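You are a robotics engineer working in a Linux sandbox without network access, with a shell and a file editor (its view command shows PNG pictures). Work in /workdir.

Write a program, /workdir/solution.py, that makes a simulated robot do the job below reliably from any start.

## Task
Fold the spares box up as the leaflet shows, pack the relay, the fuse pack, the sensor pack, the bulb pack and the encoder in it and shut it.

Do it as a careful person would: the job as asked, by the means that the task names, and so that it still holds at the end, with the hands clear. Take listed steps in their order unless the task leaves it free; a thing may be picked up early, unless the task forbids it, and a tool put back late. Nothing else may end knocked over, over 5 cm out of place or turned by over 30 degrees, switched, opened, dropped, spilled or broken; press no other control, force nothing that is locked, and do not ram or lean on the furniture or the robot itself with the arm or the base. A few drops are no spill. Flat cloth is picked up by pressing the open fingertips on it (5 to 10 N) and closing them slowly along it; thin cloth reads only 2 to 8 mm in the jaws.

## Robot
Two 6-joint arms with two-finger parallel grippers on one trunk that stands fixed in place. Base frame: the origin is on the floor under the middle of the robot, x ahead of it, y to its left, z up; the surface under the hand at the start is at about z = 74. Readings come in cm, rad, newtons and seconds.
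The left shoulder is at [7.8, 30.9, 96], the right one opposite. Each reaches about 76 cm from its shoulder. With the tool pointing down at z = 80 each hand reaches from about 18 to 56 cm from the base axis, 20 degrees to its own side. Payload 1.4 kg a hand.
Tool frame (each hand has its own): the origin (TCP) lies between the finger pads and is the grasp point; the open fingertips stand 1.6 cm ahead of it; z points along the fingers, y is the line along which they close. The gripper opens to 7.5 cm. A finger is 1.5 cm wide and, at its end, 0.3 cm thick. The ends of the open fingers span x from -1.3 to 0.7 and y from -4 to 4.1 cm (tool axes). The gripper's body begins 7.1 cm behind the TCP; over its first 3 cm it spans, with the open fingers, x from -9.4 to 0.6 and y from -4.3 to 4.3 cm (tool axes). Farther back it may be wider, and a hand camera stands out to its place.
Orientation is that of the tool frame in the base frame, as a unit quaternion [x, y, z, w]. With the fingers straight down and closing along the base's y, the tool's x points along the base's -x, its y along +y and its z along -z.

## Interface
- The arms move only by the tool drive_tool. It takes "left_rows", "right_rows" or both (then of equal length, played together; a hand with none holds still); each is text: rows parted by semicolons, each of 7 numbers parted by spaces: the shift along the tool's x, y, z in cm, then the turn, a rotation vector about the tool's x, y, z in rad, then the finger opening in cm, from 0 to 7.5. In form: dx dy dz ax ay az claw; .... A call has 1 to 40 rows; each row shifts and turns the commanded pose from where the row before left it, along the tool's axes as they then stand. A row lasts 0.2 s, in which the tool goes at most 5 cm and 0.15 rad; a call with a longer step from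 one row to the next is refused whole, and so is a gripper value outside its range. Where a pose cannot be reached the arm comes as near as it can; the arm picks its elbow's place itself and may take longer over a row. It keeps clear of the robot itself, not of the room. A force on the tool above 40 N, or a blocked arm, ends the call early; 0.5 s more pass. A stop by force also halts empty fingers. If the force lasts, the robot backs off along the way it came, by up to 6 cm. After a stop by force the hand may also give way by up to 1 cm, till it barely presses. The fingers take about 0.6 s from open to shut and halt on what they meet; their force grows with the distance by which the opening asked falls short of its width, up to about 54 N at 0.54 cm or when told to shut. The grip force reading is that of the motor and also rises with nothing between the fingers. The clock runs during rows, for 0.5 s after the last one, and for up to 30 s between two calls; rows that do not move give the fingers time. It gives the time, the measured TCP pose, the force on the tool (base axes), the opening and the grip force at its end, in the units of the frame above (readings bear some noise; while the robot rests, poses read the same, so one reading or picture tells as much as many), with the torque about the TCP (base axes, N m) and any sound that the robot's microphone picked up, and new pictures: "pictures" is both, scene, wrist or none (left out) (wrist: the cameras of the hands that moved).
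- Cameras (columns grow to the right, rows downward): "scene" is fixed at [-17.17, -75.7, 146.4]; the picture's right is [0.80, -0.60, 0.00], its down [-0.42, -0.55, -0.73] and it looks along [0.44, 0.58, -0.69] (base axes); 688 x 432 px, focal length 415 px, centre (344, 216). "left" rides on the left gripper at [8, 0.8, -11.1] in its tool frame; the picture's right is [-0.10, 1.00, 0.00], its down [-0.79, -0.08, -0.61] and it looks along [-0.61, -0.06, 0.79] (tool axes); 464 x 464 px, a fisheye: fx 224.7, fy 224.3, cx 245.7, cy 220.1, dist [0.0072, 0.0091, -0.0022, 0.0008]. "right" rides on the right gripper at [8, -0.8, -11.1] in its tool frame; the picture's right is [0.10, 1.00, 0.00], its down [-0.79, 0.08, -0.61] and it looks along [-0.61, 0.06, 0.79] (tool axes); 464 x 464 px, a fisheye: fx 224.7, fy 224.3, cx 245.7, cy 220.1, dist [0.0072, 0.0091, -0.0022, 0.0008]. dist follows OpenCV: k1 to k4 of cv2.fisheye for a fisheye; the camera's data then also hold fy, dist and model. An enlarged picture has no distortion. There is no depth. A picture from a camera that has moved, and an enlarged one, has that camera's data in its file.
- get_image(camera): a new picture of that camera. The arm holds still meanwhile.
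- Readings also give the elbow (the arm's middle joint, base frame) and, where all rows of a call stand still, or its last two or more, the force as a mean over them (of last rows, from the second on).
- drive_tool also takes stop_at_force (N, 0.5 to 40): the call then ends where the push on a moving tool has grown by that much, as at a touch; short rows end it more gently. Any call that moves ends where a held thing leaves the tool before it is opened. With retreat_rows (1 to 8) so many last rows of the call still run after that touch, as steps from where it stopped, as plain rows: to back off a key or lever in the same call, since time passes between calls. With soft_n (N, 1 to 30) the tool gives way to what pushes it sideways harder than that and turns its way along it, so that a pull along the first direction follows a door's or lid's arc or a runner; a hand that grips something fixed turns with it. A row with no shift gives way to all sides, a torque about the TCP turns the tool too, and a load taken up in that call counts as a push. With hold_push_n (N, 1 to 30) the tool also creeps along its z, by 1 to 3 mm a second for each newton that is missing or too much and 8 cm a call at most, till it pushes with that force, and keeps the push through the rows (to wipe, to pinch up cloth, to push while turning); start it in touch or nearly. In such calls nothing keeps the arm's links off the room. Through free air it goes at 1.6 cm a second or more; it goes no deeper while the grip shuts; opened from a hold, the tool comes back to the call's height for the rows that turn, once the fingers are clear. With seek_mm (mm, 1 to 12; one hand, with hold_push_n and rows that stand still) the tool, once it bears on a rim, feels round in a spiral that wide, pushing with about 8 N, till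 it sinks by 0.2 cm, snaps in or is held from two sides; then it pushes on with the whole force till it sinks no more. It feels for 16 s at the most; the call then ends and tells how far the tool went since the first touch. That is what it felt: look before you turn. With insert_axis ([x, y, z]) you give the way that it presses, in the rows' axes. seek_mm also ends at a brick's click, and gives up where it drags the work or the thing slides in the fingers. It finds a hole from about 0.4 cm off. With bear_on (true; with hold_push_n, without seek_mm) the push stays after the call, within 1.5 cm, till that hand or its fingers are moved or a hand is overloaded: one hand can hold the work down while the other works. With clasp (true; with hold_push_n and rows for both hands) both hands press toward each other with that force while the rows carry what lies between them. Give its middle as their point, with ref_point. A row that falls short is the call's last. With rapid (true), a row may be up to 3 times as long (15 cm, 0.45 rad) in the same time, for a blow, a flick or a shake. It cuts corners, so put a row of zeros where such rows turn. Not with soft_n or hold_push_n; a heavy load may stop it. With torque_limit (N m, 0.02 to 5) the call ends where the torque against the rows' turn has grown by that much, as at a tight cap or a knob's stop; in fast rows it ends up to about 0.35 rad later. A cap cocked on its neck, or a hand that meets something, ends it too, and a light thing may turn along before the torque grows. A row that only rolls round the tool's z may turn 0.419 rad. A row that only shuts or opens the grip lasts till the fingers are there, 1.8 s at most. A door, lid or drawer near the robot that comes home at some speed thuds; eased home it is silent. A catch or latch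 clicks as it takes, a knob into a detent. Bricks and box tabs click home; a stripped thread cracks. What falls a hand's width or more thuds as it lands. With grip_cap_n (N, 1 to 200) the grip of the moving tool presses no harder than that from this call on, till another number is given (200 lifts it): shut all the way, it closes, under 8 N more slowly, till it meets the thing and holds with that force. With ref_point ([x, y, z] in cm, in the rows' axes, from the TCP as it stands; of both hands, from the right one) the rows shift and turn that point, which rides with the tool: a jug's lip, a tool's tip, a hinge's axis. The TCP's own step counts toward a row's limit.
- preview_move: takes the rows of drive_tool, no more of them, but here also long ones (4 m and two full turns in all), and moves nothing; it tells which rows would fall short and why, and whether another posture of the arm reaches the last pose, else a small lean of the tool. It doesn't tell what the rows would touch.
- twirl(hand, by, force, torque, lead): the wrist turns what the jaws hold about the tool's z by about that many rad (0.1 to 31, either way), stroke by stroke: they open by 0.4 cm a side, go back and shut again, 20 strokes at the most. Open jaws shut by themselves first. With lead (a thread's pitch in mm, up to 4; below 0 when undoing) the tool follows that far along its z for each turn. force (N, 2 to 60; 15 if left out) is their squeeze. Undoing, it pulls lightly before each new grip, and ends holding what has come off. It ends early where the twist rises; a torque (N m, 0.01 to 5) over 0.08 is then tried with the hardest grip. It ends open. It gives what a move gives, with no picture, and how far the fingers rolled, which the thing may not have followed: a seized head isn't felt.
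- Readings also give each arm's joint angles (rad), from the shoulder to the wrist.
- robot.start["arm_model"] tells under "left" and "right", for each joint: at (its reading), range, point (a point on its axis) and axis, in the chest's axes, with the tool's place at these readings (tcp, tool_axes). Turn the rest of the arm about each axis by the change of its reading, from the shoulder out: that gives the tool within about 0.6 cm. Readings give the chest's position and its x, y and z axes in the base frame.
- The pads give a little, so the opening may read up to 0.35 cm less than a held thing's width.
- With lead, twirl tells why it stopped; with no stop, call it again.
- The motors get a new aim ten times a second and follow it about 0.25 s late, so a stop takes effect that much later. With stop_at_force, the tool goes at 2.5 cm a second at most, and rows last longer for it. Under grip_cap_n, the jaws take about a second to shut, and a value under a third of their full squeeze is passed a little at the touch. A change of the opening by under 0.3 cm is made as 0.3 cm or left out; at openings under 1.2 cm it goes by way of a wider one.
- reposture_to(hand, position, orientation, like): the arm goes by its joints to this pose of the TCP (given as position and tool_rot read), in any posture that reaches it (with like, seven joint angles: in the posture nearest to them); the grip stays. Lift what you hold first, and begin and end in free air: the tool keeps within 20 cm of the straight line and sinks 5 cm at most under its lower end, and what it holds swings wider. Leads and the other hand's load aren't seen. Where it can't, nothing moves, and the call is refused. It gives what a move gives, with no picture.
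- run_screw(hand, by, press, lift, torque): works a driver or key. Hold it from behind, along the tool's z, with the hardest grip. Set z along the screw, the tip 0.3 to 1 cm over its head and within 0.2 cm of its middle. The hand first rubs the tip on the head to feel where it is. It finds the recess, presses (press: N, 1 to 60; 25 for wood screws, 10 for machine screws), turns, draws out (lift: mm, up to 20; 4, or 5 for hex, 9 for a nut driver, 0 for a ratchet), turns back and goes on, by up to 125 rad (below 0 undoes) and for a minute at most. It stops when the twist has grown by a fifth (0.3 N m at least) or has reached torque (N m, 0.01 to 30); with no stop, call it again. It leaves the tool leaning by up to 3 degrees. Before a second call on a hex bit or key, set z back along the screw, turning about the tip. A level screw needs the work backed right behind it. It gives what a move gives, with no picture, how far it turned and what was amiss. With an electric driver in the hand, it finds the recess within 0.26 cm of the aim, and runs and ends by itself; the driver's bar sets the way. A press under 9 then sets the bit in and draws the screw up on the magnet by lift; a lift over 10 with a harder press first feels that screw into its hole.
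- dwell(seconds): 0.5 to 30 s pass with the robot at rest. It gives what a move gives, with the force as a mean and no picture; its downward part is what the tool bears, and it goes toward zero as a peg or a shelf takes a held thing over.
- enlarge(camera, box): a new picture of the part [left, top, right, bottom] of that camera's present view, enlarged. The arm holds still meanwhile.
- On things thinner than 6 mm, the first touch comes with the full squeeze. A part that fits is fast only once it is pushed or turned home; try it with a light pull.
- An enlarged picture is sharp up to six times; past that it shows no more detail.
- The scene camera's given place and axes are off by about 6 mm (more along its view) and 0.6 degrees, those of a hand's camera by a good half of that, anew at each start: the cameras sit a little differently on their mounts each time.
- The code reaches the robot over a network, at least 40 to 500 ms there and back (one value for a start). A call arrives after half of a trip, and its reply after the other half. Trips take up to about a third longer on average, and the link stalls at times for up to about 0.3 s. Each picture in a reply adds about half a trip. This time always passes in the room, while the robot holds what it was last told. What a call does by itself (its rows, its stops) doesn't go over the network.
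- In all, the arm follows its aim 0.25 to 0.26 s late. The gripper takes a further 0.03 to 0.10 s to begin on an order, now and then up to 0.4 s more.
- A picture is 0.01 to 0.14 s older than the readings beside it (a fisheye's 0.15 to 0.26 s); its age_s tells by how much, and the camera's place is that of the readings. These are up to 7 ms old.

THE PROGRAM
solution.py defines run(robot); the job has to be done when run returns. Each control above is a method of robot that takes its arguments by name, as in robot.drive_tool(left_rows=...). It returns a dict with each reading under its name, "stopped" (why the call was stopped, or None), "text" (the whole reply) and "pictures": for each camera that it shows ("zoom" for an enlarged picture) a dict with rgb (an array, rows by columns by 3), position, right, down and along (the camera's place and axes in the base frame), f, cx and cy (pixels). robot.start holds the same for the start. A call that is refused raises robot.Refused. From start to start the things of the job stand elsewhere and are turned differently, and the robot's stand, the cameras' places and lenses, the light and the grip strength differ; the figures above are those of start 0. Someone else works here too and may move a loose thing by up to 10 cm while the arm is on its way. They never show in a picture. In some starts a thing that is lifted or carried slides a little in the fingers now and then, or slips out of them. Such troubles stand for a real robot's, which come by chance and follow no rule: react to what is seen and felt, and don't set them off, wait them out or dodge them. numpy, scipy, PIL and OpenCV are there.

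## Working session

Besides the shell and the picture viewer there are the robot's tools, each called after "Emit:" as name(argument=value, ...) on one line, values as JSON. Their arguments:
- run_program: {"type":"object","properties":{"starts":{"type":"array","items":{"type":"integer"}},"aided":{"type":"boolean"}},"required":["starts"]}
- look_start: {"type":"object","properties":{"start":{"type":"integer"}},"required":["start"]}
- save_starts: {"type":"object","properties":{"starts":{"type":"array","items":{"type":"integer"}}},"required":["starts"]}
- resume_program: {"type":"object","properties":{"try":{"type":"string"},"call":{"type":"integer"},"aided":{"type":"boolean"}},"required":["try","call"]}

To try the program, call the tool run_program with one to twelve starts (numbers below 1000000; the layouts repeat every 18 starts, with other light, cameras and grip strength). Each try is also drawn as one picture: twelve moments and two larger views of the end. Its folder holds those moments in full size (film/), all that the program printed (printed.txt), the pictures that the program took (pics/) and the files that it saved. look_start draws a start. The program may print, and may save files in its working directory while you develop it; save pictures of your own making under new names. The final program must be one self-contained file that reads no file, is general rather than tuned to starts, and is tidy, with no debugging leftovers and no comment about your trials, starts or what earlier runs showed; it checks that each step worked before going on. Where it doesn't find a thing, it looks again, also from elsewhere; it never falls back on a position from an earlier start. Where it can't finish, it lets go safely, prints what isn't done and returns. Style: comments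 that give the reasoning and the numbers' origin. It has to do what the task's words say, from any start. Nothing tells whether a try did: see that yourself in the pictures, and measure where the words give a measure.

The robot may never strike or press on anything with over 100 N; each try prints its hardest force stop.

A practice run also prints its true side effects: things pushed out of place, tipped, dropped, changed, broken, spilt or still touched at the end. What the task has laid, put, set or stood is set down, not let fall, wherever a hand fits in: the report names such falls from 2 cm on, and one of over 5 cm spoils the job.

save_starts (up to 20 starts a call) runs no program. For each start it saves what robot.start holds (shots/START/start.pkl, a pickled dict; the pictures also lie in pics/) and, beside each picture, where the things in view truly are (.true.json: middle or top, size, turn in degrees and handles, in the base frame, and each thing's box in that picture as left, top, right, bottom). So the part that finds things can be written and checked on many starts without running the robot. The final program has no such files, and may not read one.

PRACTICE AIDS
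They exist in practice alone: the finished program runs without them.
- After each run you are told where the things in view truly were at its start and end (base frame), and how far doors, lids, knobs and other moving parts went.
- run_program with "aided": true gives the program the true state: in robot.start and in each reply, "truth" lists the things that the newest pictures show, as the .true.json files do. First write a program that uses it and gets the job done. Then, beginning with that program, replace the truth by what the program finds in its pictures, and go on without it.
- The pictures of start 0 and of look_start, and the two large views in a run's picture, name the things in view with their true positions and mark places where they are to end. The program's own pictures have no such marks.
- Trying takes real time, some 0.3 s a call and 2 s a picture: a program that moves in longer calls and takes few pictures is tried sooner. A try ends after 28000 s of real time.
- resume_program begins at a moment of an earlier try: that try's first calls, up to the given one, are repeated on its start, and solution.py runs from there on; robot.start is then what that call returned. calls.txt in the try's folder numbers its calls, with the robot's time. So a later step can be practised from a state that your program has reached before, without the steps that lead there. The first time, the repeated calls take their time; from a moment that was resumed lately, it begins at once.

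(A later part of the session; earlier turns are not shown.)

```bash
cd /workdir; sed -n 380,740p src/j_job.py
```

```text
        self.until(lambda: not todo(), once, lambda: self.inspect({n: (0, 95) for n in todo()}), 8)

    # ------------------------------------------------------------------------------------------------ the front
    def straighten(self, name):
        """A crease's friction holds a wall anywhere within some 7 degrees; after a pinch it stands at the upper end."""
        found = self.planner.choose(self.planner.grips([name]), [], self.box.base[None], litter=self.hands.litter())
        if found:
            self.approach(found.way)
            self.grasp(found.way)
            self.let_go(found.way)
            self.hands.box = self.box.bent({name: self.box[name] + 4})

    def rock(self, way):
        """The tabs meet the base 20 degrees early. Tilted outward, the inner pad draws the wall up and over. Upright
        again, so that it does not jam, a light grip then slides to the wall's foot and drags the tabs into their slots."""
        hands, h, base = self.hands, way.hand, self.box.base

        def squeeze(tilt, height, down, grip):
            hands.follow(h, base @ way.at(tilt, 0, -.34, height), 0, (3 * base[:3, 1] - down * Z, TIP), step=2, still=3, grip_cap_n=grip)
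            self.tell(way, "squeeze %d %.1f %d %d" % (tilt, height, down, grip))  # dbg
            if hands.opening(h) < .3:
                raise Failed("the front wall is not between the fingers")

        for stage in ((-8, 1.6, 0, 200), (0, 1.6, 0, 200), (0, .5, 20, 10), (0, .5, 20, 6), (0, .5, 14, 40), (8, .5, 14, 40)):
            if hands.clicks < 2:
                squeeze(*stage)
        squeeze(0, .8, 0, 20)
        hands.follow(h, hands.pose(h), 5, still=3)
        hands.follow(h, raised(hands.pose(h), 9), grip_cap_n=200)

    def roll(self):
        """The front ears stop the front wall at upright only if a side wall stands true, so the other hand grips one.
        But an ear that stands out a little over the flat wall would lock it by friction. So till the wall is 18 degrees
        short of upright, that hand leans its side out, which lifts the ear's tip to where the wall can push it in."""
        hands = self.hands
        tilts = [-50] if self.box["front"] < 20 else [-50, -42, -34]       # only a flat hand gets under a low edge
        choices = (lambda: combinations(Roll, self.box, station=[-2, 0, 2], tilt=tilts, **Astride.CHOICES),
                   lambda: self.planner.grips(force=18.0, sway=11))
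        self.plan(*choices)
        for name in SIDES:
            if self.box[name] < 82:
                self.straighten(name)
        way, holder = self.both(*choices)
        hands.clicks, steep = 0, max(way.bent - 6, 0)
        hands.follow(holder.hand, self.box.base @ holder.poses[3], push=(-holder.force * Z, TIP), step=1.2)
        self.tell(holder, "swayed")  # dbg
        self.get_under(way)
        self.push_up(way, 0, steep)
        hands.follow(holder.hand, self.box.base @ holder.poses[2], push=(-holder.force * Z, TIP), step=1.2)
        self.tell(holder, "righted")  # dbg
        self.push_up(way, steep, way.bent)
        if apply(inv(self.box.base @ way.frame) @ hands.pose(way.hand), way.points[way.bent])[0] > -.7:
            raise Failed("the front wall does not come up")
        if self.shove(way, way.bent, len(way.path) - 7, 7, 12) < 145:
            raise Failed("the inner wall does not go down")
        self.rock(way)
        self.let_go(holder)

    def seat(self):
        """Presses on the rolled wall's top till its tabs click home."""
        hands = self.hands
        way, _ = self.both(lambda: combinations(Seat, hand=HANDS, station=[-4, 0, 4], sign=[1, -1], lean=[-20, 0, 20]), list)
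        hands.settle(way.hand, self.box.base @ raised(way.poses[1], 1), within=.2)
        for force in (8, 16, 24):
            if hands.clicks < 2:
                hands.follow(way.hand, [self.box.base @ raised(way.poses[1], -.3)] * 2, push=(-force * Z, TIP), step=1.2)
        self.let_go(way)

    def close_front(self):
        hands, presses = self.hands, []
        rolled = dict.fromkeys(FRONT[:3] + SIDES + EARS[2:], 90)
        review = lambda: self.inspect({"front": (0, 72), "top,inner": (0, 66)}, rolled, (0, -8, 26))

        def once():
            if self.box["front"] < 80:
                if self.box["front"] + self.box["top,inner"] < 19:     # a slight bend lets a finger under the strip's edge
                    self.fold({"top": (23, 0)}, (-1, 0, 1), (49, 42))
                self.roll()
            elif len(presses) % 2 == 0:
                way, _ = self.both(lambda: combinations(Hold, name=["front"], station=[-2, 0, 2], force=[18.0], **Astride.CHOICES), list)
                presses.append(way)
                self.grasp(way)
                self.rock(way)
            else:
                presses.append(self.seat())
                self.planner.spurned.append(self.tried)
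            review()
            if self.box["front"] < 80:
                raise Failed("the front wall springs open")

        self.until(lambda: self.box["front"] >= 80 and (hands.clicks >= 2 or len(presses) > 5), once, review, 8)

    # ------------------------------------------------------------------------------------------------ the items
    def carry(self, item, way, turned, goal, boxed=False):
        """Takes the item up and sets it down at `goal`, which moves along with the box if `boxed`."""
        hands, h, self.tried = self.hands, way.hand, way.key
        print("carry", item.name, way.key, item.T[:2, 3], "->", goal[:2, 3])  # dbg
        before = item.T
        hands.park(OTHER[h])
        self.hover(way, before @ turned)
        if not self.sight([hands.picture(h)], item, 13, 1.1):
            self.seek(item)
            hands.park(OTHER[h])
        source = item.T @ turned
        print("   seen off by", (inv(before) @ item.T)[:2, 3], "%.0f" % heading(inv(before) @ item.T), hands.robot.item(item))  # dbg
        if np.isinf(self.planner.costs([way], source[None], -3)) or self.planner.gap(way, source, hands.litter(item), self.box) < -.5:
            raise Failed("the %s has been moved" % item.name)
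        if norm(hands.pose(h)[:3, 3] - (source @ way.poses[0])[:3, 3]) > 2.5:
            self.hover(way, source)
        hands.settle(h, source @ way.poses[1])
        hands.follow(h, source @ way.poses[2], push=(-Z, TIP), step=1.5)
        if apply(hands.pose(h), TIP)[2] > apply(source @ way.poses[2], TIP)[2] + 1:
            raise Failed("a finger has landed on the %s" % item.name)
        hands.play(h, hands.aim[h], 0, still=1, grip_cap_n=20)
        width = hands.opening(h)
        print("   width %.2f" % width, "tip", apply(inv(source) @ hands.pose(h), TIP))  # dbg
        hands.loose.remove(item)
        hands.carrier = h
        try:
            held = lambda: hands.opening(h) > 1.2
            if held():
                hands.follow(h, source @ way.poses[[1, 0]], step=2.5)
            if held():
                self.hover(way, goal, 0)
            if held() and boxed:
                slot = inv(self.box.base) @ goal
                self.look(h)
                goal = self.box.base @ slot
            if held():
                hands.settle(h, goal @ way.poses[1], within=.3)
                hands.follow(h, raised(goal @ way.poses[2], -.1), push=(-2 * Z, TIP), step=1.5)
            if not held():
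                raise Failed("the %s is not in the fingers" % item.name)
            if apply(hands.pose(h), TIP)[2] > apply(goal @ way.poses[2], TIP)[2] + 1.5:
                raise Failed("the %s has met something on its way down" % item.name)
            hands.play(h, hands.aim[h], hands.opening(h) + 1.1, still=2)
            hands.carrier = None
        finally:
            under = hands.pose(h) @ inv(way.poses[2])
            item.T = pose(turn(Z, heading(under)), [*under[:2, 3], TABLE])
            hands.loose.append(item)
        hands.follow(h, goal @ way.poses[[1, 0]], step=2.5)
        hands.play(h, hands.aim[h], OPEN, grip_cap_n=200)
        # In the box, a wall or another item may hide it; there it can only lie where the fingers have let it go.
        if not self.sight([hands.picture(h)], item, 4, 1.1) and not boxed:
            self.seek(item)
        print("   put off by", (inv(goal) @ item.T)[:2, 3], hands.robot.item(item))  # dbg

    def rake(self, item):
        hands = self.hands
        cloud = np.vstack([self.box.cloud(), hands.litter(item)])
        # It goes 9 cm, best toward x = 42, the middle of the hands' reach, and to where there is room round it.
        shifts = 9 * turn(Z, np.arange(0, 360, 20.0))[:, 0]
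        path = apply(item.T, shifts * np.array([.5, 1])[:, None, None])
        room = np.minimum(hands.room.gap(path), cKDTree(cloud).query(path)[0]) - item.size[0] / 2
        worth = np.minimum(room[1], 5) - abs(path[1, :, 0] - 42)
        ways = [way for k in np.argsort(-worth) if room[:, k].min() > 1
                for way in self.planner.ranked(combinations(Rake, hands.arm, item, shifts[k], **Rake.CHOICES), item.T, 2)[:40]]
        # The balls that wrap the hand are a little generous, so a tight way is better than none.
        way = next((way for least in (.6, 0, -.6) for way in ways if self.planner.gap(way, item.T, hands.litter(item), self.box) > least), None)
        if way is None:
            raise Failed("the %s is out of reach" % item.name)
        h, self.tried, before = way.hand, way.key, item.T
        print("rake", item.name, way.key, item.T[:2, 3])  # dbg
        hands.park(OTHER[h])
        self.hover(way, item.T)
        self.sight([hands.picture(h)], item, 13, 1.1)
        if norm(item.T[:3, 3] - before[:3, 3]) > 3:
            raise Failed("the %s has been moved" % item.name)
        before = item.T
        print("   ", hands.robot.item(item))  # dbg
        hands.settle(h, before @ raised(way.poses[1], 1.2))
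        self.bear(h, before @ way.poses[1], way.point, way.force)
        hands.follow(h, before @ blend(way.poses[1], way.poses[2], [.25, .5, .75, 1]), push=(-way.force * Z, way.point), step=1)
        hands.follow(h, before @ way.poses[2:], step=2)
        item.T = before @ pose(p=way.shift)
        self.sight([hands.picture(h)], item, 13, 1.1) or self.seek(item)
        print("   ", hands.robot.item(item))  # dbg
        if norm(item.T[:3, 3] - before[:3, 3]) < 2:
            raise Failed("the %s does not come along" % item.name)

    def clear(self, uses, ground):
        """Carries items off that lie on this ground, or in the way of the hands in these uses (way, place of the box)."""
        balls = [self.hands.arm[way.hand].balls(self.hands.arm[way.hand].solve(base @ way.poses), way.openings) for way, base in uses]
        centres = np.vstack([ground] + [c.reshape(-1, 3) for c, _ in balls])
        radii = np.concatenate([np.ones(len(ground))] + [np.tile(r, len(c)) for c, r in balls])
        zone = centres[centres[:, 2] - radii < TABLE + 4]
        todo = lambda: [item for item in self.hands.loose if (cdist(item.cloud(), centres) - radii).min() < 1]
        moving = []

        def once():
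            for item in todo():
                found = self.planner.transfer(item, *self.planner.spots(item, zone))
                if found:
                    moving.append(item)
                    return self.carry(item, *found)
            for item in todo():
                item.bother += 3
            raise Failed("the %s can't be got out of the way" % todo()[0].name)

        self.until(lambda: not todo() or len(moving) > 8, once, lambda: self.seek(moving[-1]) if moving else None, 3)

    def slots(self, item):
        """The free ones of six places in the box, as poses in its frame. Items lie lengthwise from its front to its
        back, clear of where the lid's flap (y below -6.2) and its wings come down."""
        poses = pose(turn(Z, [[90], [-90]]), [(x, y, CARD / 2) for x in (-5, 0, 5) for y in (item.size[0] / 2 - 5.7, 6.9 - item.size[0] / 2)]).reshape(-1, 4, 4)
        taken = np.vstack([other.cloud() for other in self.packed.values()] + [apply(inv(self.box.base), self.hands.litter(item))])
        return poses[[cdist(apply(T, item.points)[:, :2], taken[:, :2]).min(initial=9) > .8 for T in poses]]

    def inside(self, item):
        return (abs(apply(inv(self.box.base), item.cloud())[:, :2] - (0, .7)) < (9.3, 7.7)).all()

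    def stow(self, item):
        item.T = inv(self.box.base) @ item.T
        self.hands.loose.remove(item)
        self.packed[item.name] = item

    def pack(self):
        hands, planner, moving, lost = self.hands, self.planner, [], []

        def review():
            self.inspect()
            try:
                self.seek(moving[-1])
            except Failed:                 # it may have fallen behind another item, so those go first
                lost.append(moving[-1])

        def once():
            moving.append(hands.loose[0])
            if len(moving) > 25:
                raise Failed("the %s does not get into the box" % moving[-1].name)
            for item in sorted(hands.loose, key=lambda item: (lost.count(item), -item.size[0])):
                found = planner.transfer(item, self.box.base @ self.slots(item), boxed=True)
                if found:
                    moving[-1] = item
                    self.carry(item, *found, boxed=True)
                    if not self.inside(item):
                        raise Failed("the %s does not lie in the box" % item.name)
                    return self.stow(item)
                if self.inside(item):          # it has slipped into the box, to where no grip fits
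                    return self.stow(item)
            # No grip suits both an item and the box: the item goes by way of a place where one does, or is raked to one.
            item = moving[-1]
            found = planner.by_way(item, self.box.base @ self.slots(item))
            self.carry(item, *found) if found else self.rake(item)

        self.until(lambda: not hands.loose, once, review, 10)

    # ------------------------------------------------------------------------------------------------ the lid
    def edge(self):
        """Where the middle of the lid's front edge is, in the box's frame."""
        return apply(inv(self.box.base), self.box.point("lid", PIVOT[NAMES.index("flap")]))

    def raise_lid(self):
        """Leaves the lid's edge high enough for a finger to get under it, with the hand clear of the table."""
        hands, review = self.hands, lambda: self.inspect({"back": (0, 45)}, eye=(14, 10, 26))

        def once():
            way, holder = self.both(lambda: combinations(Raise, self.box, name=["flap", "right wing", "left wing"], station=[-2, 0, 2], **Astride.CHOICES),
                                    lambda: self.planner.grips(force=16.0, height=2.9, stations=(-4, -2)))
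            h, base = way.hand, self.box.base
            self.grasp(way)
            self.shove(way, 0, len(way.path) - 1, 12, 8)
            hands.wait(SETTING)
            hands.follow(h, base @ way.rest, step=1.5)
            here = hands.pose(h)
            hands.follow(h, [here, here, here @ pose(p=-7 * Z)], [3, 5, 5], step=2)
            hands.box = self.box.bent({"back": 22})
            self.let_go(holder)
            review()
            if self.edge()[2] < 4.8:
                raise Failed("the lid does not stay up")

        self.until(lambda: self.edge()[2] >= 4.8, once, review)

    def shutting(self):
        """The ways to shut the lid, and to hold the box for that by the top of its front wall."""
        ways = lambda: combinations(Shut, self.box, station=[-2.5, 0, 2.5], tilt=[-42, -34, -26], **Astride.CHOICES)
        return ways, lambda: self.pins([(x, -7.82, 4.85) for x in (-2.5, 0, 2.5)], 10) if ways()[0].shared else []

    def tuck(self, way):
        """Once it bears on the front wall, the flap won't slide. So the inner finger pushes it in while it hangs free,
        and the outer one then lowers the lid; if that sinks past its landing, the flap is behind the wall."""
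        hands, h, base = self.hands, way.hand, self.box.base
        for opening in (4.4, 3.7, 3):
            openings = np.linspace(hands.claw[h], opening, 3)
            hands.follow(h, base @ [way.tuck(way.NEAR + up, claw) for up, claw in enumerate(openings)], openings, step=1, still=2, grip_cap_n=12)
            self.tell(way, "pushed %.1f" % opening)  # dbg
            hands.follow(h, base @ way.tuck(way.LANDS + 6, opening), opening, (-3 * Z, way.finger(opening, 1)), step=1, still=2)
            self.tell(way, "lowered")  # dbg
            if apply(inv(base) @ hands.pose(h), way.finger(hands.opening(h), 1))[2] < way.tips[np.searchsorted(way.angles, way.LANDS), 2] - .05:
                break
        else:
            raise Failed("the lid's flap does not go in")
        opening = max(hands.opening(h) + 1.2, 5.6)
        hands.follow(h, base @ way.tuck(way.LANDS + 3, opening), opening, (-3 * Z, way.finger(opening, 1)), step=1)
        # The lid is pressed home, and forward, since the push on its flap has leant the back wall out.
        for lid, down, forward in ((84, 2, 0), (90, 2, 0), (90, 7, 2), (90, 12, 3)):
            hands.follow(h, base @ way.path[np.searchsorted(way.angles, lid)], OPEN, (-down * Z - forward * base[:3, 1], way.finger(OPEN, 1)), step=1, still=1)
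            self.tell(way, "pressed %d" % down)  # dbg
        hands.wait(SETTING)
        hands.follow(h, base @ [raised(way.path[-1], up) for up in (0, 2, 8)], step=1.5, grip_cap_n=200)

    def shut(self):
        hands, shut = self.hands, lambda: self.edge()[1] < -6 and self.edge()[2] < 5.9
        review = lambda: self.inspect({"back": (10, 92), "lid": (0, 92)}, {"back": 90, "lid": 90}, (15, -6, 24))

        def once():
            way, holder = self.both(*self.shutting())
            h, (alone, near) = way.hand, np.searchsorted(way.angles, [way.ALONE, way.NEAR])
            if holder:
                self.get_under(way)
                self.push_up(way, 0, way.bent)
                if self.shove(way, way.bent, alone, 12, 6) < way.ALONE - 5:
                    raise Failed("the lid's wings do not go in")
                hands.box = self.box.bent({"back": 90, "lid": way.ALONE, EARS[0]: 90, EARS[1]: 90})
                self.let_go(holder)
                hands.follow(holder.hand, self.box.base @ holder.poses[0] @ pose(p=-6 * Z), step=3)
                hands.travel(holder.hand, PARKED[holder.hand], alone=True)
                self.look(h, {"lid": (35, 65)}, 2)
            else:
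                hands.settle(h, self.box.base @ way.path[0])
            self.shove(way, alone if holder else 0, near, 6, 3, tries=1)
            hands.box = self.box.bent({"back": 90, "lid": way.NEAR})
            for _ in range(2):
                self.look(h, {"lid": (40, 90)}, 1)
                if self.box["back,lid"] < 90 + way.NEAR - 12:
                    raise Failed("the lid does not go down")
                hands.settle(h, self.box.base @ way.tuck(way.NEAR, OPEN), within=.2)
            self.tell(way, "tilted")  # dbg
            self.tuck(way)
            hands.box = self.box.bent({"back": 90, "lid": 90})
            review()
            if not shut():
                raise Failed("the lid does not stay shut")

        self.until(shut, once, review)

    def steps(self):
        """The leaflet's steps in their order, with the packing before the last."""
        return [("finding the blank and the items", self.take_stock),
                ("folding the sides up", lambda: self.fold(dict.fromkeys(SIDES, (80, 149)))),
                ("turning the ears in", self.fold_ears),
                ("raising the front wall and locking it over the ears", self.close_front),
                # Under 85 degrees a wing catches on its side's top. The flap is left lower, to rub on the front wall and hold the lid.
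                ("folding the lid's wings and flap up", lambda: self.fold({"right wing": (87, 155), "left wing": (87, 155), "flap": (78, 147)})),
                ("raising the lid", self.raise_lid),
                # With the box already where the lid can be shut, it need not be drawn about full.
                ("packing the items", lambda: (self.plan(*self.shutting()), self.pack())),
                ("shutting the lid", self.shut)]
```

```bash
cd /workdir; cat src/h_ways.py
```

```text
# ---------------------------------------------------------------------------------------------------- ways to work
SIDES = ["right side", "left side"]
FRONT = ["front", "top", "inner", "right tab", "left tab"]
ROLLED = FRONT + ["right front ear", "left front ear"]
END = TIP - .3 * X                     # the middle of the shut fingers' end, which is 1.5 by 0.6 cm


class Way:
    """One way to do a step: the hand, and its key poses and openings in the frame of the box or item. The hand has to
    keep off the box but for the panels in `ignores`. It bears with `force`, or with `least` if it can't do more, on
    the points in `stands`, which need the table under them."""
    cost, force, least, stands, ignores = 0.0, 0.0, 0.0, np.zeros((1, 3)), []
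    sweeps = []                        # angles that the creases pass, at which the box must not meet the hand that holds it
    shared = None                      # how many of the key poses that hand stays for, if not for all


def combinations(kind, *fixed, **choices):
    """A way for each combination of the choices, which also serves as its key."""
    ways = []
    for values in itertools.product(*choices.values()):
        ways.append(kind(*fixed, **dict(zip(choices, values))))
        ways[-1].key = (kind.__name__, *values)
    return ways


def bearing(deg):
    """Unit vectors in a crease's frame, at these angles up from the flat panel."""
    return np.stack([cos(deg), 0 * cos(deg), sin(deg)], -1)


def strip(wall, top, up, bend, out):
    """The point `out` cm along the panel beyond a wall and its top, with the wall at `up` and the rest bent by `bend`."""
    return wall * bearing(up) + top * bearing(up + bend / 2) + out * bearing(up + bend)


class Astride(Way):
    """A hand astride a crease, `station` cm from its middle, closing across it. `sign` says which way round the hand
    is, and `lean` how far it leans along the crease. The crease's frame has x out along the flat panel and z up."""
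    CHOICES = dict(hand=HANDS, sign=[1, -1], lean=[-30, -15, 0, 15, 30])

    def __init__(self, name, hand, station, sign, lean):
        self.name, self.hand, self.sign, self.lean, self.cost = name, hand, sign, lean, abs(lean) / 30
        k = NAMES.index(name)
        out, along = np.cross(Z, AXIS[k]), station + 22 * ("wing" in name)
        self.frame = pose(np.column_stack([out, np.cross(Z, out), Z]), PIVOT[k] + abs(AXIS[k]) * along)

    def finger(self, opening, side):
        """The tip of the outer (1) or inner (-1) finger, in the tool frame."""
        return TIP + np.asarray(side * self.sign * opening / 2)[..., None] * Y

    def at(self, tilt, opening, x, z, side=-1):
        """The pose with that finger's tip at (x, z) of the crease's frame. A positive tilt raises the outer finger."""
        R = turn(Y, -np.asarray(tilt, float)) @ turn(X, self.lean) @ frame(-Z, self.sign * Y)
        place = np.asarray(x)[..., None] * X + (np.asarray(z)[..., None] + .5 * abs(sin(self.lean))) * Z
        return self.frame @ placed(R, place, self.finger(np.asarray(opening, float), side))


class Fold(Astride):
    """One finger pins the card inside the crease, the other works the flap from outside, up to a tilt of `tilt`.
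    The two creases of the front wall's top bend as one."""
    force, least = 26.0, 20.0          # with less, the flap levers the pinned panel off the table
    GAP = .6                           # between the outer pad and the flap's edge, for the hand to come down
    HOOKS = 27                         # the angle from which the flap's edge slides up a closing pad (friction 0.5)

    def __init__(self, box, name, hand, station, sign, lean, tilt):
        super().__init__(name, hand, station, sign, lean)
        self.creases, outer = ("top,inner", "inner") if name == "top" else (name, name)
        x = np.arange(3, 6, .02)
        self.length = x[_inside(NAMES.index(outer), apply(self.frame, x[:, None] * X)) > 0].max()
        self.angle, self.tilt = box[self.creases], tilt
        self.inset = min(5.6, OPEN - self.GAP - self.length * max(cos(self.angle), 0))
        self.cost += (49 - tilt) / 15 if self.angle < self.HOOKS else abs(42 - tilt) / 15
        # To reach the edge of a flat flap, the outer finger goes down on the table. The pad begins 0.5 cm from the
        # finger's corner on the side of the tool's -x, so a lean to that side lifts the pad off the edge.
        self.level = -3.5 * (self.angle < 10)
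        self.cost += (self.angle < 10) * (2.5 if sign * lean > 0 else .5 * bool(lean))
        # The last pose is for a look at the flap's inner face: from straight above, a standing flap is seen edge-on.
        self.openings, over = np.array([OPEN, OPEN, 6, 3, OPEN, OPEN]), max(self.length * sin(self.angle), 2) + 2.5
        self.poses = self.at([-2, -2, tilt / 2, tilt, tilt, tilt / 2], self.openings, -self.inset, [over, .15, .15, .15, .15, 7])
        self.stands = apply(self.frame, [[-self.inset, 0, 0], [0, 0, 0]])
        self.ignores = list(itertools.compress(NAMES, CARRIES[NAMES.index(name)]))


class Hold(Astride):
    """A grip on both faces of a standing wall, `height` cm up: to draw the box over the table, or to hold it down
    with that wall upright. If there is a `sway`, a last pose leans the wall out by that many degrees."""

    def __init__(self, name, hand, station, sign, lean, force=0.0, height=2.2, sway=0):
        super().__init__(name, hand, station, sign, lean)
        self.openings, self.force, self.least = np.array([5, 5, 0, 0][:3 + bool(sway)]), force, .6 * force
        out = np.array([.8, .8, 0, height * sin(sway)]) if name != "front" else -.34
        self.poses = self.at([0, 0, 0, -sway], 0, out, np.array([6.5, height, height, height]))[:len(self.openings)]
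        self.leant = self.at(-3, 0, .1, height + .2)
        self.ignores, self.stands = ROLLED if name == "front" else [name], apply(self.frame, [[-1, 0, 0]]) * (force > 0)


class Press(Way):
    """Shut fingers that press on a spot by the lowest corner of their end, to pin the box while the other hand works.
    They lean out from the arm's foot and to one side, and are rolled from the middle of the wrist's range."""
    CHOICES = dict(hand=HANDS, lean=[-15, 0, 15, 30, 42], side=[-32, -16, 0, 16, 32], roll=[-90, -45, 0, 45, 90])

    def __init__(self, arms, base, force, spot, hand, lean, side, roll):
        self.hand, self.force, self.least, self.stands, self.openings = hand, force, .6 * force, np.array([spot]), np.zeros(2)
        self.ignores = ROLLED if spot[2] > 1 else []
        self.out = base[:3, :3].T @ unit((apply(base, spot) - arms[hand].foot) * [1, 1, 0])
        R = turn(self.out, side) @ turn(np.cross(self.out, Z), lean) @ frame(-Z, -self.out) @ turn(Z, roll)
        self.point = END - np.clip(8 * R[2], -1, 1) * [.75, .3, 0]
        self.poses = placed(R, self.stands + [[0, 0, 6], [0, 0, 0]], self.point)
        # The nearer to the box's middle, the less the box tends to turn about the fingers.
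        self.cost = norm(self.stands[0]) / 8 + np.hypot(lean, side) / 40


class Seat(Way):
    """Shut fingers press on the top of the rolled wall, with the 1.5 cm of their ends across it."""
    force, least, ignores = 24.0, 18.0, ROLLED

    def __init__(self, hand, station, sign, lean):
        self.hand, self.stands, self.openings, self.cost = hand, np.array([[station, -7.7, 4.95]]), np.zeros(2), abs(lean) / 20
        self.poses = placed(turn(Y, lean) @ frame(-Z, sign * Y), self.stands + [[0, 0, 5], [0, 0, 0]], END)


class Poke(Way):
    """Shut fingers push an ear round while the other hand holds the box. They lean back so that only their tips
    touch it, low down: a push at its top would tip the side wall in and jam the ear on the card under it, or later
    bend the wall out. `facing` is the angle from the push to the tool's x at first; the hand follows a share of the turn.
    Where room is short it starts with only a `part` of its lean, since the first degrees take little force."""
    CHOICES = dict(hand=HANDS, facing=range(-150, 181, 30), share=[1, .66, .33, 0], part=[1, .35])
    RADIUS, HEIGHT = 4.3, 1.7

    def __init__(self, box, name, hand, facing, share, part):
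        self.name, self.hand, self.ignores = name, hand, [name]
        side = PARENT[NAMES.index(name)]
        mirror = np.r_[np.sign(OUTLINE[NAMES.index(name)].mean(0)), 1]
        way = lambda deg: (cos(deg)[:, None] * Y - sin(deg)[:, None] * X) * mirror
        self.angles = e = np.arange(-27, 151, 3.0)
        ahead, off = way(e + 90), facing + (share - 1) * e
        # Over their last 3.2 cm the fingers widen by 1.3 cm on their backs and by 1.9 cm on the side of the tool's -x.
        lean = 5 + atan(np.hypot(1.3 * sin(off), 1.9 * np.minimum(cos(off), 0)), 3.2)
        R = turn(np.cross(ahead, Z), lean * np.interp(e, [0, 33], [part, 1])) @ frame(-Z, way(e + 90 + off))
        clear = CARD / 2 + np.hypot(.75 * cos(off), .3 * sin(off))
        tips = [9.65, 7.82, self.HEIGHT] * mirror + self.RADIUS * way(e) - clear[:, None] * ahead
        # On a side wall that leans out, the ear rises as it turns in; tips that got under it would lever the wall down.
        leaning = about(PIVOT[side], AXIS[side], np.clip(box.angles[side], 72, 90) - 92)
        self.path, self.ahead = placed(R, apply(leaning, tips), END), rotate(leaning, ahead)
        self.claws, self.points = 0 * e, np.tile(END, (len(e), 1))
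        self.pushes = np.interp(e, [-8, 15, 150], [0, 1, 2.6])[:, None] * self.ahead
        keys = self.path[np.searchsorted(e, [-27, 0, 30, 63, 105, 150])]
        self.poses = np.concatenate([raised(keys[:1], 6), keys, raised(keys[3:4], 6)])
        self.openings, self.cost = np.zeros(len(self.poses)), lean.mean() / 25 + 1.5 * (1 - part)


class Roll(Astride):
    """A fingertip gets under the raised edge of the front strip, pushes it up till the wall stands, and bends the inner
    wall over and down. The other finger then meets it from outside the front wall."""
    WALL, TOP, INNER, OVERLAP = 4.79, .68, 4.67, 1.47
    ignores, sweeps = FRONT, [{"front": 90, "top": half, "inner": half} for half in (15, 30, 45, 60)]

    def __init__(self, box, hand, station, sign, lean, tilt):
        super().__init__("front", hand, station, sign, lean)
        first, rise = np.clip(box["top,inner"], 0, 150), np.arange(np.clip(box["front"] - 6, 0, 84), 90, 3)
        self.angles = bend = np.r_[first + 0 * rise, np.linspace(first, 180, int((180 - first) / 3) + 1)]
        up, self.bent = np.r_[rise, np.full(len(bend) - len(rise), 90)], len(rise)
        # The edge rides on the finger's back, which is 22 degrees steeper than the finger, till the strip is steeper still.
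        edge, back = strip(self.WALL, self.TOP, up, bend, self.INNER), 112 + tilt
        tips = edge - self.OVERLAP * bearing(np.maximum(up + bend, back)) + .3 * bearing(np.maximum(up + np.minimum(bend, 120), back) - 90)
        tips[:, 2] = np.maximum(tips[:, 2], .35)
        tilts = np.maximum(np.interp(bend, [0, 60, 90, 160], [tilt, max(tilt, -42), -30, 0]) + up - 90, tilt)
        # The outer fingertip stays 1 cm below the front wall's top. Once the push on the strip is downward, it has to
        # hold that wall against the ears, or the strip would come to lie on them.
        claws = np.maximum((np.where(up < 90, .15, np.interp(bend, [55, 90], [1, .15])) - (tips * bearing(up - 90)).sum(1)) / np.maximum(sin(up - tilts), .3),
                           ((tips * bearing(up)).sum(1) - 3.8) / np.maximum(-cos(up - tilts), .1))
        self.claws = np.clip(claws, 0, np.where(bend > 90, OPEN, np.clip((tips[:, 2] - 2.5) / sin(-tilt), 0, OPEN)))
        self.path, self.points = self.at(tilts, self.claws, tips[:, 0], tips[:, 2]), self.finger(self.claws, -1)
        self.ahead = rotate(self.frame, bearing(up + bend + 90))
        # While the edge rides on the finger, friction lifts it, and that needs a push along the strip.
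        rising = (np.interp(up + bend, [first, first + 9], [-.5, 1.5])[:, None] * bearing(up + bend + 90) -
                  np.interp(up + bend, [back, back + 25], [4, 0])[:, None] * bearing(up + bend / 2) +
                  np.interp(first, [45, 90], [0, 3.5]) * bearing(up + 90))
        inward, down = (np.interp(bend, [0, 15, 45, 90, 135, 180], f) for f in ([1.5, 3.5, 2.5, 3, 2.5, 1.5], [0, 0, 1, 5, 6, 4]))
        self.pushes = rotate(self.frame, np.where(up[:, None] < 90, rising, -np.c_[inward, 0 * bend, down]))
        start = tips[0] + 1.5 * bearing(max(up[0] + first, 90) - 90)
        claw, now = min(self.claws[0] + 2.5 * (first > 60), OPEN), strip(self.WALL, self.TOP, box["front"], first, self.INNER)
        entry = self.at(tilts[0], claw, max(now[0] + 2, start[0]), np.array([max(now[2], start[2], 3) + 3, start[2]]))
        keys = np.r_[0, self.bent // 2, np.linspace(self.bent, len(bend) - 1, 5).astype(int)]
        self.poses = np.concatenate([entry, self.path[keys], self.at([10], 0, -.34, 1.8)])
        self.openings, self.cost = np.r_[claw, claw, self.claws[keys], 0], self.cost + (50 + tilt) / 20


class Raise(Hold):
    """A grip on the lid's flap or one of its wings, which swings the lid and the back wall up as one piece."""
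    ANGLE = 56

    def __init__(self, box, name, hand, station, sign, lean):
        super().__init__(name, hand, station, sign, lean)
        swing = lambda deg: about(PIVOT[NAMES.index("back")], X, deg)
        self.angles = np.arange(self.ANGLE, min(box["back"], 40), -1.5)[::-1]
        self.path, self.claws, self.points = swing(self.angles) @ self.poses[2], 0 * self.angles, np.tile(TIP, (len(self.angles), 1))
        # A slight pull along the lid keeps its own crease straight.
        self.ahead, self.pushes = rotate(swing(self.angles), Z), rotate(swing(self.angles), [0, 2, 3])
        self.rest = swing(.6 * (self.ANGLE - 14)) @ self.poses[2]
        self.poses = np.concatenate([inv(box.base) @ box.panels()[NAMES.index("lid")] @ self.poses, self.path[[len(self.path) // 2, -1]]])
        self.openings = np.r_[self.openings, 0, 0]


class Shut(Astride):
    """The outer finger gets under the raised lid, pushes it up and bends it over the box. From ALONE degrees on, its
    push holds the box down by itself. The flap, whose crease can't be set beyond 90 degrees, would land on the front
    wall at LANDS degrees, so from NEAR on the inner finger stands before it, ready to tuck it in."""
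    WALL, LID, LEVER, ALONE, NEAR, LANDS = 4.84, 15.32, 10.5, 51, 69, 77
    ignores, shared, sweeps = NAMES, 7, [{"back": 90, "lid": lid} for lid in (20, 32, 44, ALONE + 3)]

    def __init__(self, box, hand, station, sign, lean, tilt):
        super().__init__("back", hand, station, sign, lean)
        alone = box["back,lid"] > 90 + self.ALONE - 4      # a lid that has stayed this far down is met from above
        first, rise = np.clip(box["lid"], 0, (self.NEAR if alone else self.ALONE) - 3), np.arange(np.clip(box["back"], 0, 84) - 3, 90, 3)
        self.angles = bend = np.r_[first + 0 * rise, np.arange(90, first, -1.5)[::-1]]
        up, self.bent = np.r_[rise, np.full(len(bend) - len(rise), 90)], len(rise)
        edge, slope = strip(self.WALL, 0, up, bend, self.LID), up + bend
        # The lid's edge rides on the finger's pad till the lid is the steeper of the two.
        inset = np.interp(slope, [50, 90], [2.2, self.LID - self.LEVER])
        self.tips = edge - inset[:, None] * bearing(np.maximum(slope, 90 + tilt)) + .2 * bearing(slope - 90)
        tilts = np.interp(slope - 90, [0, 35, 50, 75, 84], [tilt, max(tilt, -34), -20, -5, -10])
        self.claws = np.full(len(bend), OPEN)
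        self.path, self.points = self.at(tilts, OPEN, self.tips[:, 0], self.tips[:, 2], 1), self.finger(self.claws, 1)
        self.ahead = rotate(self.frame, bearing(slope + 90))
        self.pushes = 2 * self.ahead
        last = [self.tuck(self.NEAR, OPEN), self.tuck(self.LANDS + 3, 4), self.path[-1]]
        if alone:
            self.shared, self.poses = 0, np.array([raised(self.path[0], 8), self.path[0], *last])
        else:
            entry = raised(self.path[:1], -.5) @ pose(p=[[0, 0, -9], [0, 0, -2]])
            self.poses = np.array([*entry, *self.path[np.r_[0, self.bent // 2, self.bent, np.searchsorted(bend, [33, self.ALONE])]], *last])
        self.openings = np.r_[np.full(len(self.poses) - 2, OPEN), 4, OPEN]
        self.cost += (50 + tilt) / 20

    def tuck(self, lid, opening):
        """The outer finger on the lid at this angle, and the hand tilted so that the inner one just clears the front wall."""
        x, _, z = self.tips[np.searchsorted(self.angles, lid)]
        return self.at(min(lid - 60, 14), opening, x, z, 1)


class Carry(Way):
    """A grip on an item, across its width or its length, with `spare` cm more opening than it needs. The hand leans
    only about the line along which it closes, so that both fingertips stay equally low, 0.45 cm over the table."""
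    stands = NOTHING

    def __init__(self, item, hand, lengthwise, lean, spare):
        self.hand, self.width, self.cost = hand, item.size[1 - lengthwise], abs(lean) / 30 + lengthwise + (3 - spare) / 2
        heights = .45 + .75 * abs(sin(lean)) + .8 * cos(lean) + np.array([7.5, 3, 0])
        self.poses = placed(turn(Z, 90 * lengthwise) @ turn(Y, lean) @ frame(-Z, X), np.outer(heights, Z), END - .8 * Z)
        self.openings = np.full(3, min(self.width + spare, OPEN))


class Rake(Press):
    """Shut fingers press on an item that no grip can get at, and slide it by `shift`."""
    CHOICES = dict(hand=HANDS, lean=[-20, 0, 20, 45, 54, 62], side=range(-48, 49, 16), roll=range(-90, 91, 45))

    def __init__(self, arms, item, shift, **slant):
        super().__init__(arms, item.T, 6.0, (0, 0, item.size[2]), **slant)
        self.shift, self.ignores = shift, []
        # The hand comes in from the side that the item is to go to, where there is room.
        self.poses, self.openings = pose(p=np.outer([.5, 0, 1, 1], shift)) @ self.poses[[0, 1, 1, 0]], np.zeros(4)
        self.stands = np.array([1.4 * self.shift])
```

```bash
cd /workdir; cat src/i_plan.py
```

```text
# ---------------------------------------------------------------------------------------------------- planning
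Plan = namedtuple("Plan", "way holder place cost")


class Planner:
    """Chooses among the ways to do a step, and among the places that the box or an item could be taken to."""
    FOOTING = 4.5                      # a step may shift the box by some cm, so its weight keeps this far from the table's edge

    def __init__(self, hands):
        self.hands, self.spurned = hands, []             # the keys of the ways that have failed

    def blame(self, way):
        """What a way pays for failures: 2 for each of its own, and less for those of ways that differ in some choices."""
        return sum(2 * np.prod([1 if a == b else .2 if isinstance(a, str) else .6 for a, b in zip(key, way.key)])
                   for key in self.spurned if key[0] == way.key[0])

    def costs(self, ways, bases, margin=5):
        """[way, place]: low for a plain way with stiff postures, far from the joints' stops and near where the arm is;
        infinite if it comes within `margin` degrees of a stop, meets the room, can't push hard enough or would bear on air."""
        table, chunk = np.full((len(ways), len(bases)), np.inf), 1 + 20000 // max(len(bases), 1)
        for h, arm in self.hands.arm.items():
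            own = [k for k, way in enumerate(ways) if way.hand == h]
            for some in (np.array(own[k:k + chunk]) for k in range(0, len(own), chunk)):
                poses, stands, force, least = (np.array([getattr(ways[k], name) for k in some]) for name in ("poses", "stands", "force", "least"))
                cost = np.array([ways[k].cost + self.blame(ways[k]) for k in some])
                w, b = np.nonzero((lookup(self.hands.room.inland, apply(bases[:, None], stands[:, None])) > 1).all(-1))
                for key in (1, -2):                      # two key poses rule out most pairs
                    fits = arm.room(arm.solve(bases[b] @ poses[w, key])) > margin
                    w, b = w[fits], b[fits]
                    fits = (self.hands.room.gap(apply((bases[b] @ poses[w, key])[:, None], PALM[:, :3])) > PALM[:, 3]).all(1)
                    w, b = w[fits], b[fits]
                q = arm.solve(bases[b, None] @ poses[w])
                room, soft = arm.room(q).min(1), arm.softness(q[:, 1:]).max(1)
                total = cost[w] + 10 / np.maximum(room, 4) + (soft * force[w] / 10) ** 2 + .2 * norm(q[:, 0] - self.hands.joints(h))
                table[some[w], b] = np.where((room > margin) & (soft * least[w] < arm.LEAD), total, np.inf)
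        return table

    def ranked(self, ways, base, margin=5):
        """The ways that are possible at this place, cheapest first."""
        costs = self.costs(ways, base[None], margin)[:, 0]
        return [ways[k] for k in np.argsort(costs) if costs[k] < np.inf]

    def postures(self, way, base):
        """The way's postures and openings, and its aims too: the robot keeps those off itself, and a push puts them
        some cm aside."""
        arm = self.hands.arm[way.hand]
        q = arm.solve(base @ way.poses)
        return np.vstack([q, q + arm.give(q, -way.force * Z, TIP)]), np.tile(way.openings, 2)

    def gap(self, way, base, litter=NOTHING, box=None):
        """The least room that a way leaves to the room, the litter, the box (at `base` unless given) and the joints' stops."""
        arm, (q, openings) = self.hands.arm[way.hand], self.postures(way, base)
        cloud = np.vstack([(box or Box(base, self.hands.box.angles)).cloud(way.ignores), litter])
        centres, radii = arm.balls(q, openings)
        return min((to_platform(centres) - radii).min() - 1, (np.minimum(q - arm.low, arm.high - q).min() - .02) * 20,
                   self.hands.clearance(way.hand, q[:len(q) // 2], way.openings, cloud[cloud[:, 2] > TABLE + .6], tips=False).min())

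    def mate(self, way, holders, costs, base, litter, spare):
        """The number of the cheapest holder that keeps 1.5 cm from the working arm, and off the panels that it moves.
        Holders that don't fit at this place at all get an infinite cost."""
        arm, fit = self.hands.arm[OTHER[way.hand]], [k for k in np.argsort(costs) if costs[k] < np.inf and holders[k].hand != way.hand]
        centres, radii = self.hands.arm[way.hand].balls(*(part[:way.shared] for part in self.postures(way, base)))
        centres, radii = centres.reshape(-1, 3), np.tile(radii + 1.2 + spare, len(centres))
        gap = lambda c, r, centres, radii: (cdist(c.reshape(-1, 3), centres) - radii).min(1).reshape(c.shape[:-1]) - r
        still = list(itertools.compress(NAMES, ~CARRIES[NAMES.index(way.name)]))
        swept = np.vstack([Box(base, self.hands.box.angles).bent(angles).cloud(still) for angles in way.sweeps] + [np.zeros(3)])
        for first in range(0, min(len(fit), 600), 100):
            some = np.array(fit[first:first + 100])
            c, r = arm.balls(arm.solve(base @ np.array([holders[k].poses[-1] for k in some])), 0)
            free = gap(c, r, centres, radii).min(1) > 0
            for k in some[free][gap(c[free], r, swept, 0).min(1, initial=np.inf) > 0][:12]:
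                if self.gap(holders[k], base, litter) < spare:
                    costs[k] = np.inf
                    continue
                balls = arm.balls(*self.postures(holders[k], base))
                if gap(*balls, centres, radii).min() > 0 and (not way.shared or gap(*balls, swept, 0).min() > 0):
                    return k
        return None

    def choose(self, ways, holders, bases, effort=0, litter=NOTHING, allowed=lambda place: True, spare=.3):
        """The best way and place that leave `spare` cm of room, with a way for the other hand to hold the box if
        `holders` are given."""
        margin = 3 + 7 * spare             # near the end of the reach, a cm moves a joint by some 7 degrees
        own, second = self.costs(ways, bases, margin) + effort, {}
        rank = own.copy()
        if holders:                        # a sample of the holders tells roughly how well each place can be held
            some = holders[::1 + len(holders) * len(bases) // 200000]
            rough = self.costs(some, bases, margin)
            for h in HANDS:
                rank[[w.hand == h for w in ways]] += rough[[w.hand != h for w in some]].min(0, initial=np.inf)
        budget = 2500
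        while budget > 0 and np.isfinite(rank.min(initial=np.inf)):
            w, b = np.unravel_index(rank.argmin(), rank.shape)
            rank[w, b], budget = np.inf, budget - 1
            rank[w] += .05                 # so that one hopeless way, or place, doesn't use up all the tries
            rank[:, b] += .02
            if self.gap(ways[w], bases[b], litter) < spare:
                continue
            if not allowed(b):
                rank[:, b] = np.inf
                continue
            if not holders:
                return Plan(ways[w], None, b, own[w, b])
            if b not in second:
                second[b] = self.costs(holders, bases[b:b + 1], margin)[:, 0]
            k = self.mate(ways[w], holders, second[b], bases[b], litter, spare)
            if k is not None:
                return Plan(ways[w], holders[k], b, own[w, b] + second[b][k])
            budget -= 20
            rank[w] += .15
        return None

    def grips(self, walls=SIDES, force=0.0, height=2.2, stations=(-3, 0, 3), sway=0):
        return combinations(Hold, name=[n for n in walls if self.hands.box[n] > 50], hand=HANDS, station=stations, sign=[1, -1],
                            lean=[-36, -24, -12, 0, 12, 24, 36], force=[force], height=[height], sway=[sway])

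    def sweep(self, goal):
        """The ground that the box covers on its way to `goal`."""
        box = self.hands.box
        cloud = np.vstack([Box(base, box.angles).cloud() for base in blend(box.base, goal, np.linspace(0, 1, 7))])
        return cloud[cloud[:, 2] < TABLE + 5.5] * [1, 1, 0] + TABLE * Z

    def footing(self, bases):
        """How far the box's base and its centre of weight are from the table's edge, were it at these places."""
        box = self.hands.box
        return np.min([lookup(self.hands.room.inland, apply(bases, p)) for p in (np.zeros(3), apply(inv(box.base), box.cloud().mean(0)))], 0)

    def places(self):
        """Where the box can be drawn to by a standing wall, beginning with where it is: the places, the effort for
        each, and a function that gives the grip for one of them."""
        room, box = self.hands.room, self.hands.box
        grips = [way for way in self.ranked(self.grips(), box.base) if self.gap(way, box.base) > .3][:60]
        # Only while the box lies about crosswise before the robot can the hands get at all of its parts.
        steps = np.array(list(itertools.product(np.arange(26, 51, 1.5), np.arange(-27.5, 11, 2.5), range(-35, 36, 7))))
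        steps -= [*box.base[:2, 3], wrapped(2 * heading(box.base)) / 2]
        moved = lambda d: pose(turn(Z, heading(box.base) + d[:, 2]), box.base[:3, 3] + d * [1, 1, 0])
        rim, cloud = (apply(inv(box.base), p) for p in (apply(box.panels()[RIM_PANEL[::3]], RIM[::3]), box.cloud()))
        # The box's weight stays well on the table, and on its way it keeps 1.5 cm from all that has to stay.
        steps = steps[self.footing(moved(steps)) > 6]
        least = min(1.5, room.gap(apply(box.base, rim)).min())
        for part in (1, .75, .5, .25):
            steps = steps[room.gap(apply(moved(part * steps)[:, None], rim)).min(1) >= least - (part < 1) * .5]
        cost = np.maximum(self.costs(grips, moved(steps)), self.costs(grips, moved(steps / 2))) + self.costs(grips, box.base[None])
        effort = norm(steps * [1, 1, .3]) / 12 + .2 * cost.min(0, initial=np.inf) + .4 * np.maximum(9 - self.footing(moved(steps)), 0)
        low, way = cKDTree(cloud[cloud[:, 2] < 5.5] * [1, 1, 0]), inv(np.array([moved(part * steps) for part in np.linspace(1, .2, 5)]))
        for item in self.hands.loose:
            effort += item.bother * (low.query(apply(way, item.T[:3, 3]) * [1, 1, 0], distance_upper_bound=9)[0].min(0) < item.size[0] / 2 + 2)
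        keep = np.isfinite(effort)
        bases, cost = np.concatenate([box.base[None], moved(steps[keep])]), cost[:, keep]

        def grip(place):
            ends = blend(box.base, bases[place], [.5, 1])
            return next((grips[k] for k in np.argsort(cost[:, place - 1])[:8]
                         if cost[k, place - 1] < np.inf and min(self.gap(grips[k], base) for base in ends) > .5), None)

        return bases, np.r_[0 if self.footing(box.base) > self.FOOTING else np.inf, effort[keep]], grip

    def spots(self, item, zone=NOTHING):
        """Poses on the table at which an item lies clear of everything, and a cost for each: it is better off far from
        the box and the `zone`, and where several pictures have shown bare table."""
        room, p = self.hands.room, GRID[::5, ::5].reshape(-1, 3)
        p = p[(lookup(room.inland, p) > 4) & (lookup(room.to_things, p) > 5.5) & (lookup(room.to_tall, p) > 7)]
        apart = lambda cloud: cdist(p[:, :2], cloud[:, :2]).min(1, initial=np.inf)
        free = apart(np.vstack([self.hands.box.cloud(), zone]))
        keep = (free > item.size[0] / 2 + 3) & (apart(self.hands.litter(item)) > item.size[0] / 2 + 3.5)
        effort = np.maximum(18 - free, 0) / 4 + 2 * (lookup(room.to_doubt, p) < 4)
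        return pose(turn(Z, np.arange(0, 360, 45.0)[:, None]), p[keep]).reshape(-1, 4, 4), np.tile(effort[keep], 8)

    def carries(self, item):
        return combinations(Carry, item, hand=HANDS, lengthwise=[0, 1] if item.size[1] < item.size[0] < 6 else [0],
                            lean=[-47, -40, -30, -15, 0, 15, 30, 40, 47], spare=[3, 1.6])

    def landing(self, item, way, goals, costs, boxed):
        """The number of the cheapest goal at which this grip can set the item down. In the box the fingers need room
        only to let go; on the table, to take the item again."""
        parting, litter = Carry(item, *way.key[1:-1], spare=1 if boxed else 3), self.hands.litter(item)
        return next((k for k in np.argsort(costs)[:120]
                     if costs[k] < np.inf and self.gap(parting, goals[k], litter, self.hands.box) > (-.1 if boxed else 1)), None)

    def transfer(self, item, goals, effort=0, boxed=False):
        """The best grip that can take the item up and set it down at one of the goals: the way, its turn against the
        item, and the goal. A pack that is gripped up to 18 degrees askew turns square as the fingers close."""
        box, litter, grips = self.hands.box, self.hands.litter(item), self.carries(item)
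        yaws = np.arange(0, 360, 15.0) if item.name == "encoder" else np.array([0, 180, 18, -18, 162, 198.0])
        turns = pose(turn(Z, yaws))
        up = self.costs(grips, item.T @ turns, 3) + (item.name != "encoder") * (yaws % 180 > 0)
        grips, up = list(itertools.compress(grips, np.isfinite(up).any(1))), up[np.isfinite(up).any(1)]
        down = self.costs(grips, goals, 5 if boxed else 10) + effort
        for g in np.argsort(up.min(1, initial=np.inf) + down.min(1, initial=np.inf)):
            s = next((k for k in np.argsort(up[g]) if up[g, k] < np.inf and self.gap(grips[g], item.T @ turns[k], litter, box) > .1), None)
            t = None if s is None else self.landing(item, grips[g], goals, down[g], boxed)
            if t is not None:
                return grips[g], turns[s], goals[t]
        return None

    def by_way(self, item, slots):
        """A transfer to a spot on the table from which another grip can take the item on to one of the slots."""
        grips, (goals, effort) = self.carries(item), self.spots(item)
        grips = [way for way, costs in zip(grips, self.costs(grips, slots, 8)) if self.landing(item, way, slots, costs, True) is not None]
        costs = self.costs(grips, goals, 10) + effort / 3
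        best = costs.min(0, initial=np.inf)
        good = [k for k in np.argsort(best)[:600] if self.landing(item, grips[costs[:, k].argmin()], goals[[k]], best[[k]], False) == 0] if grips else []
        return self.transfer(item, goals[good], best[good])
```

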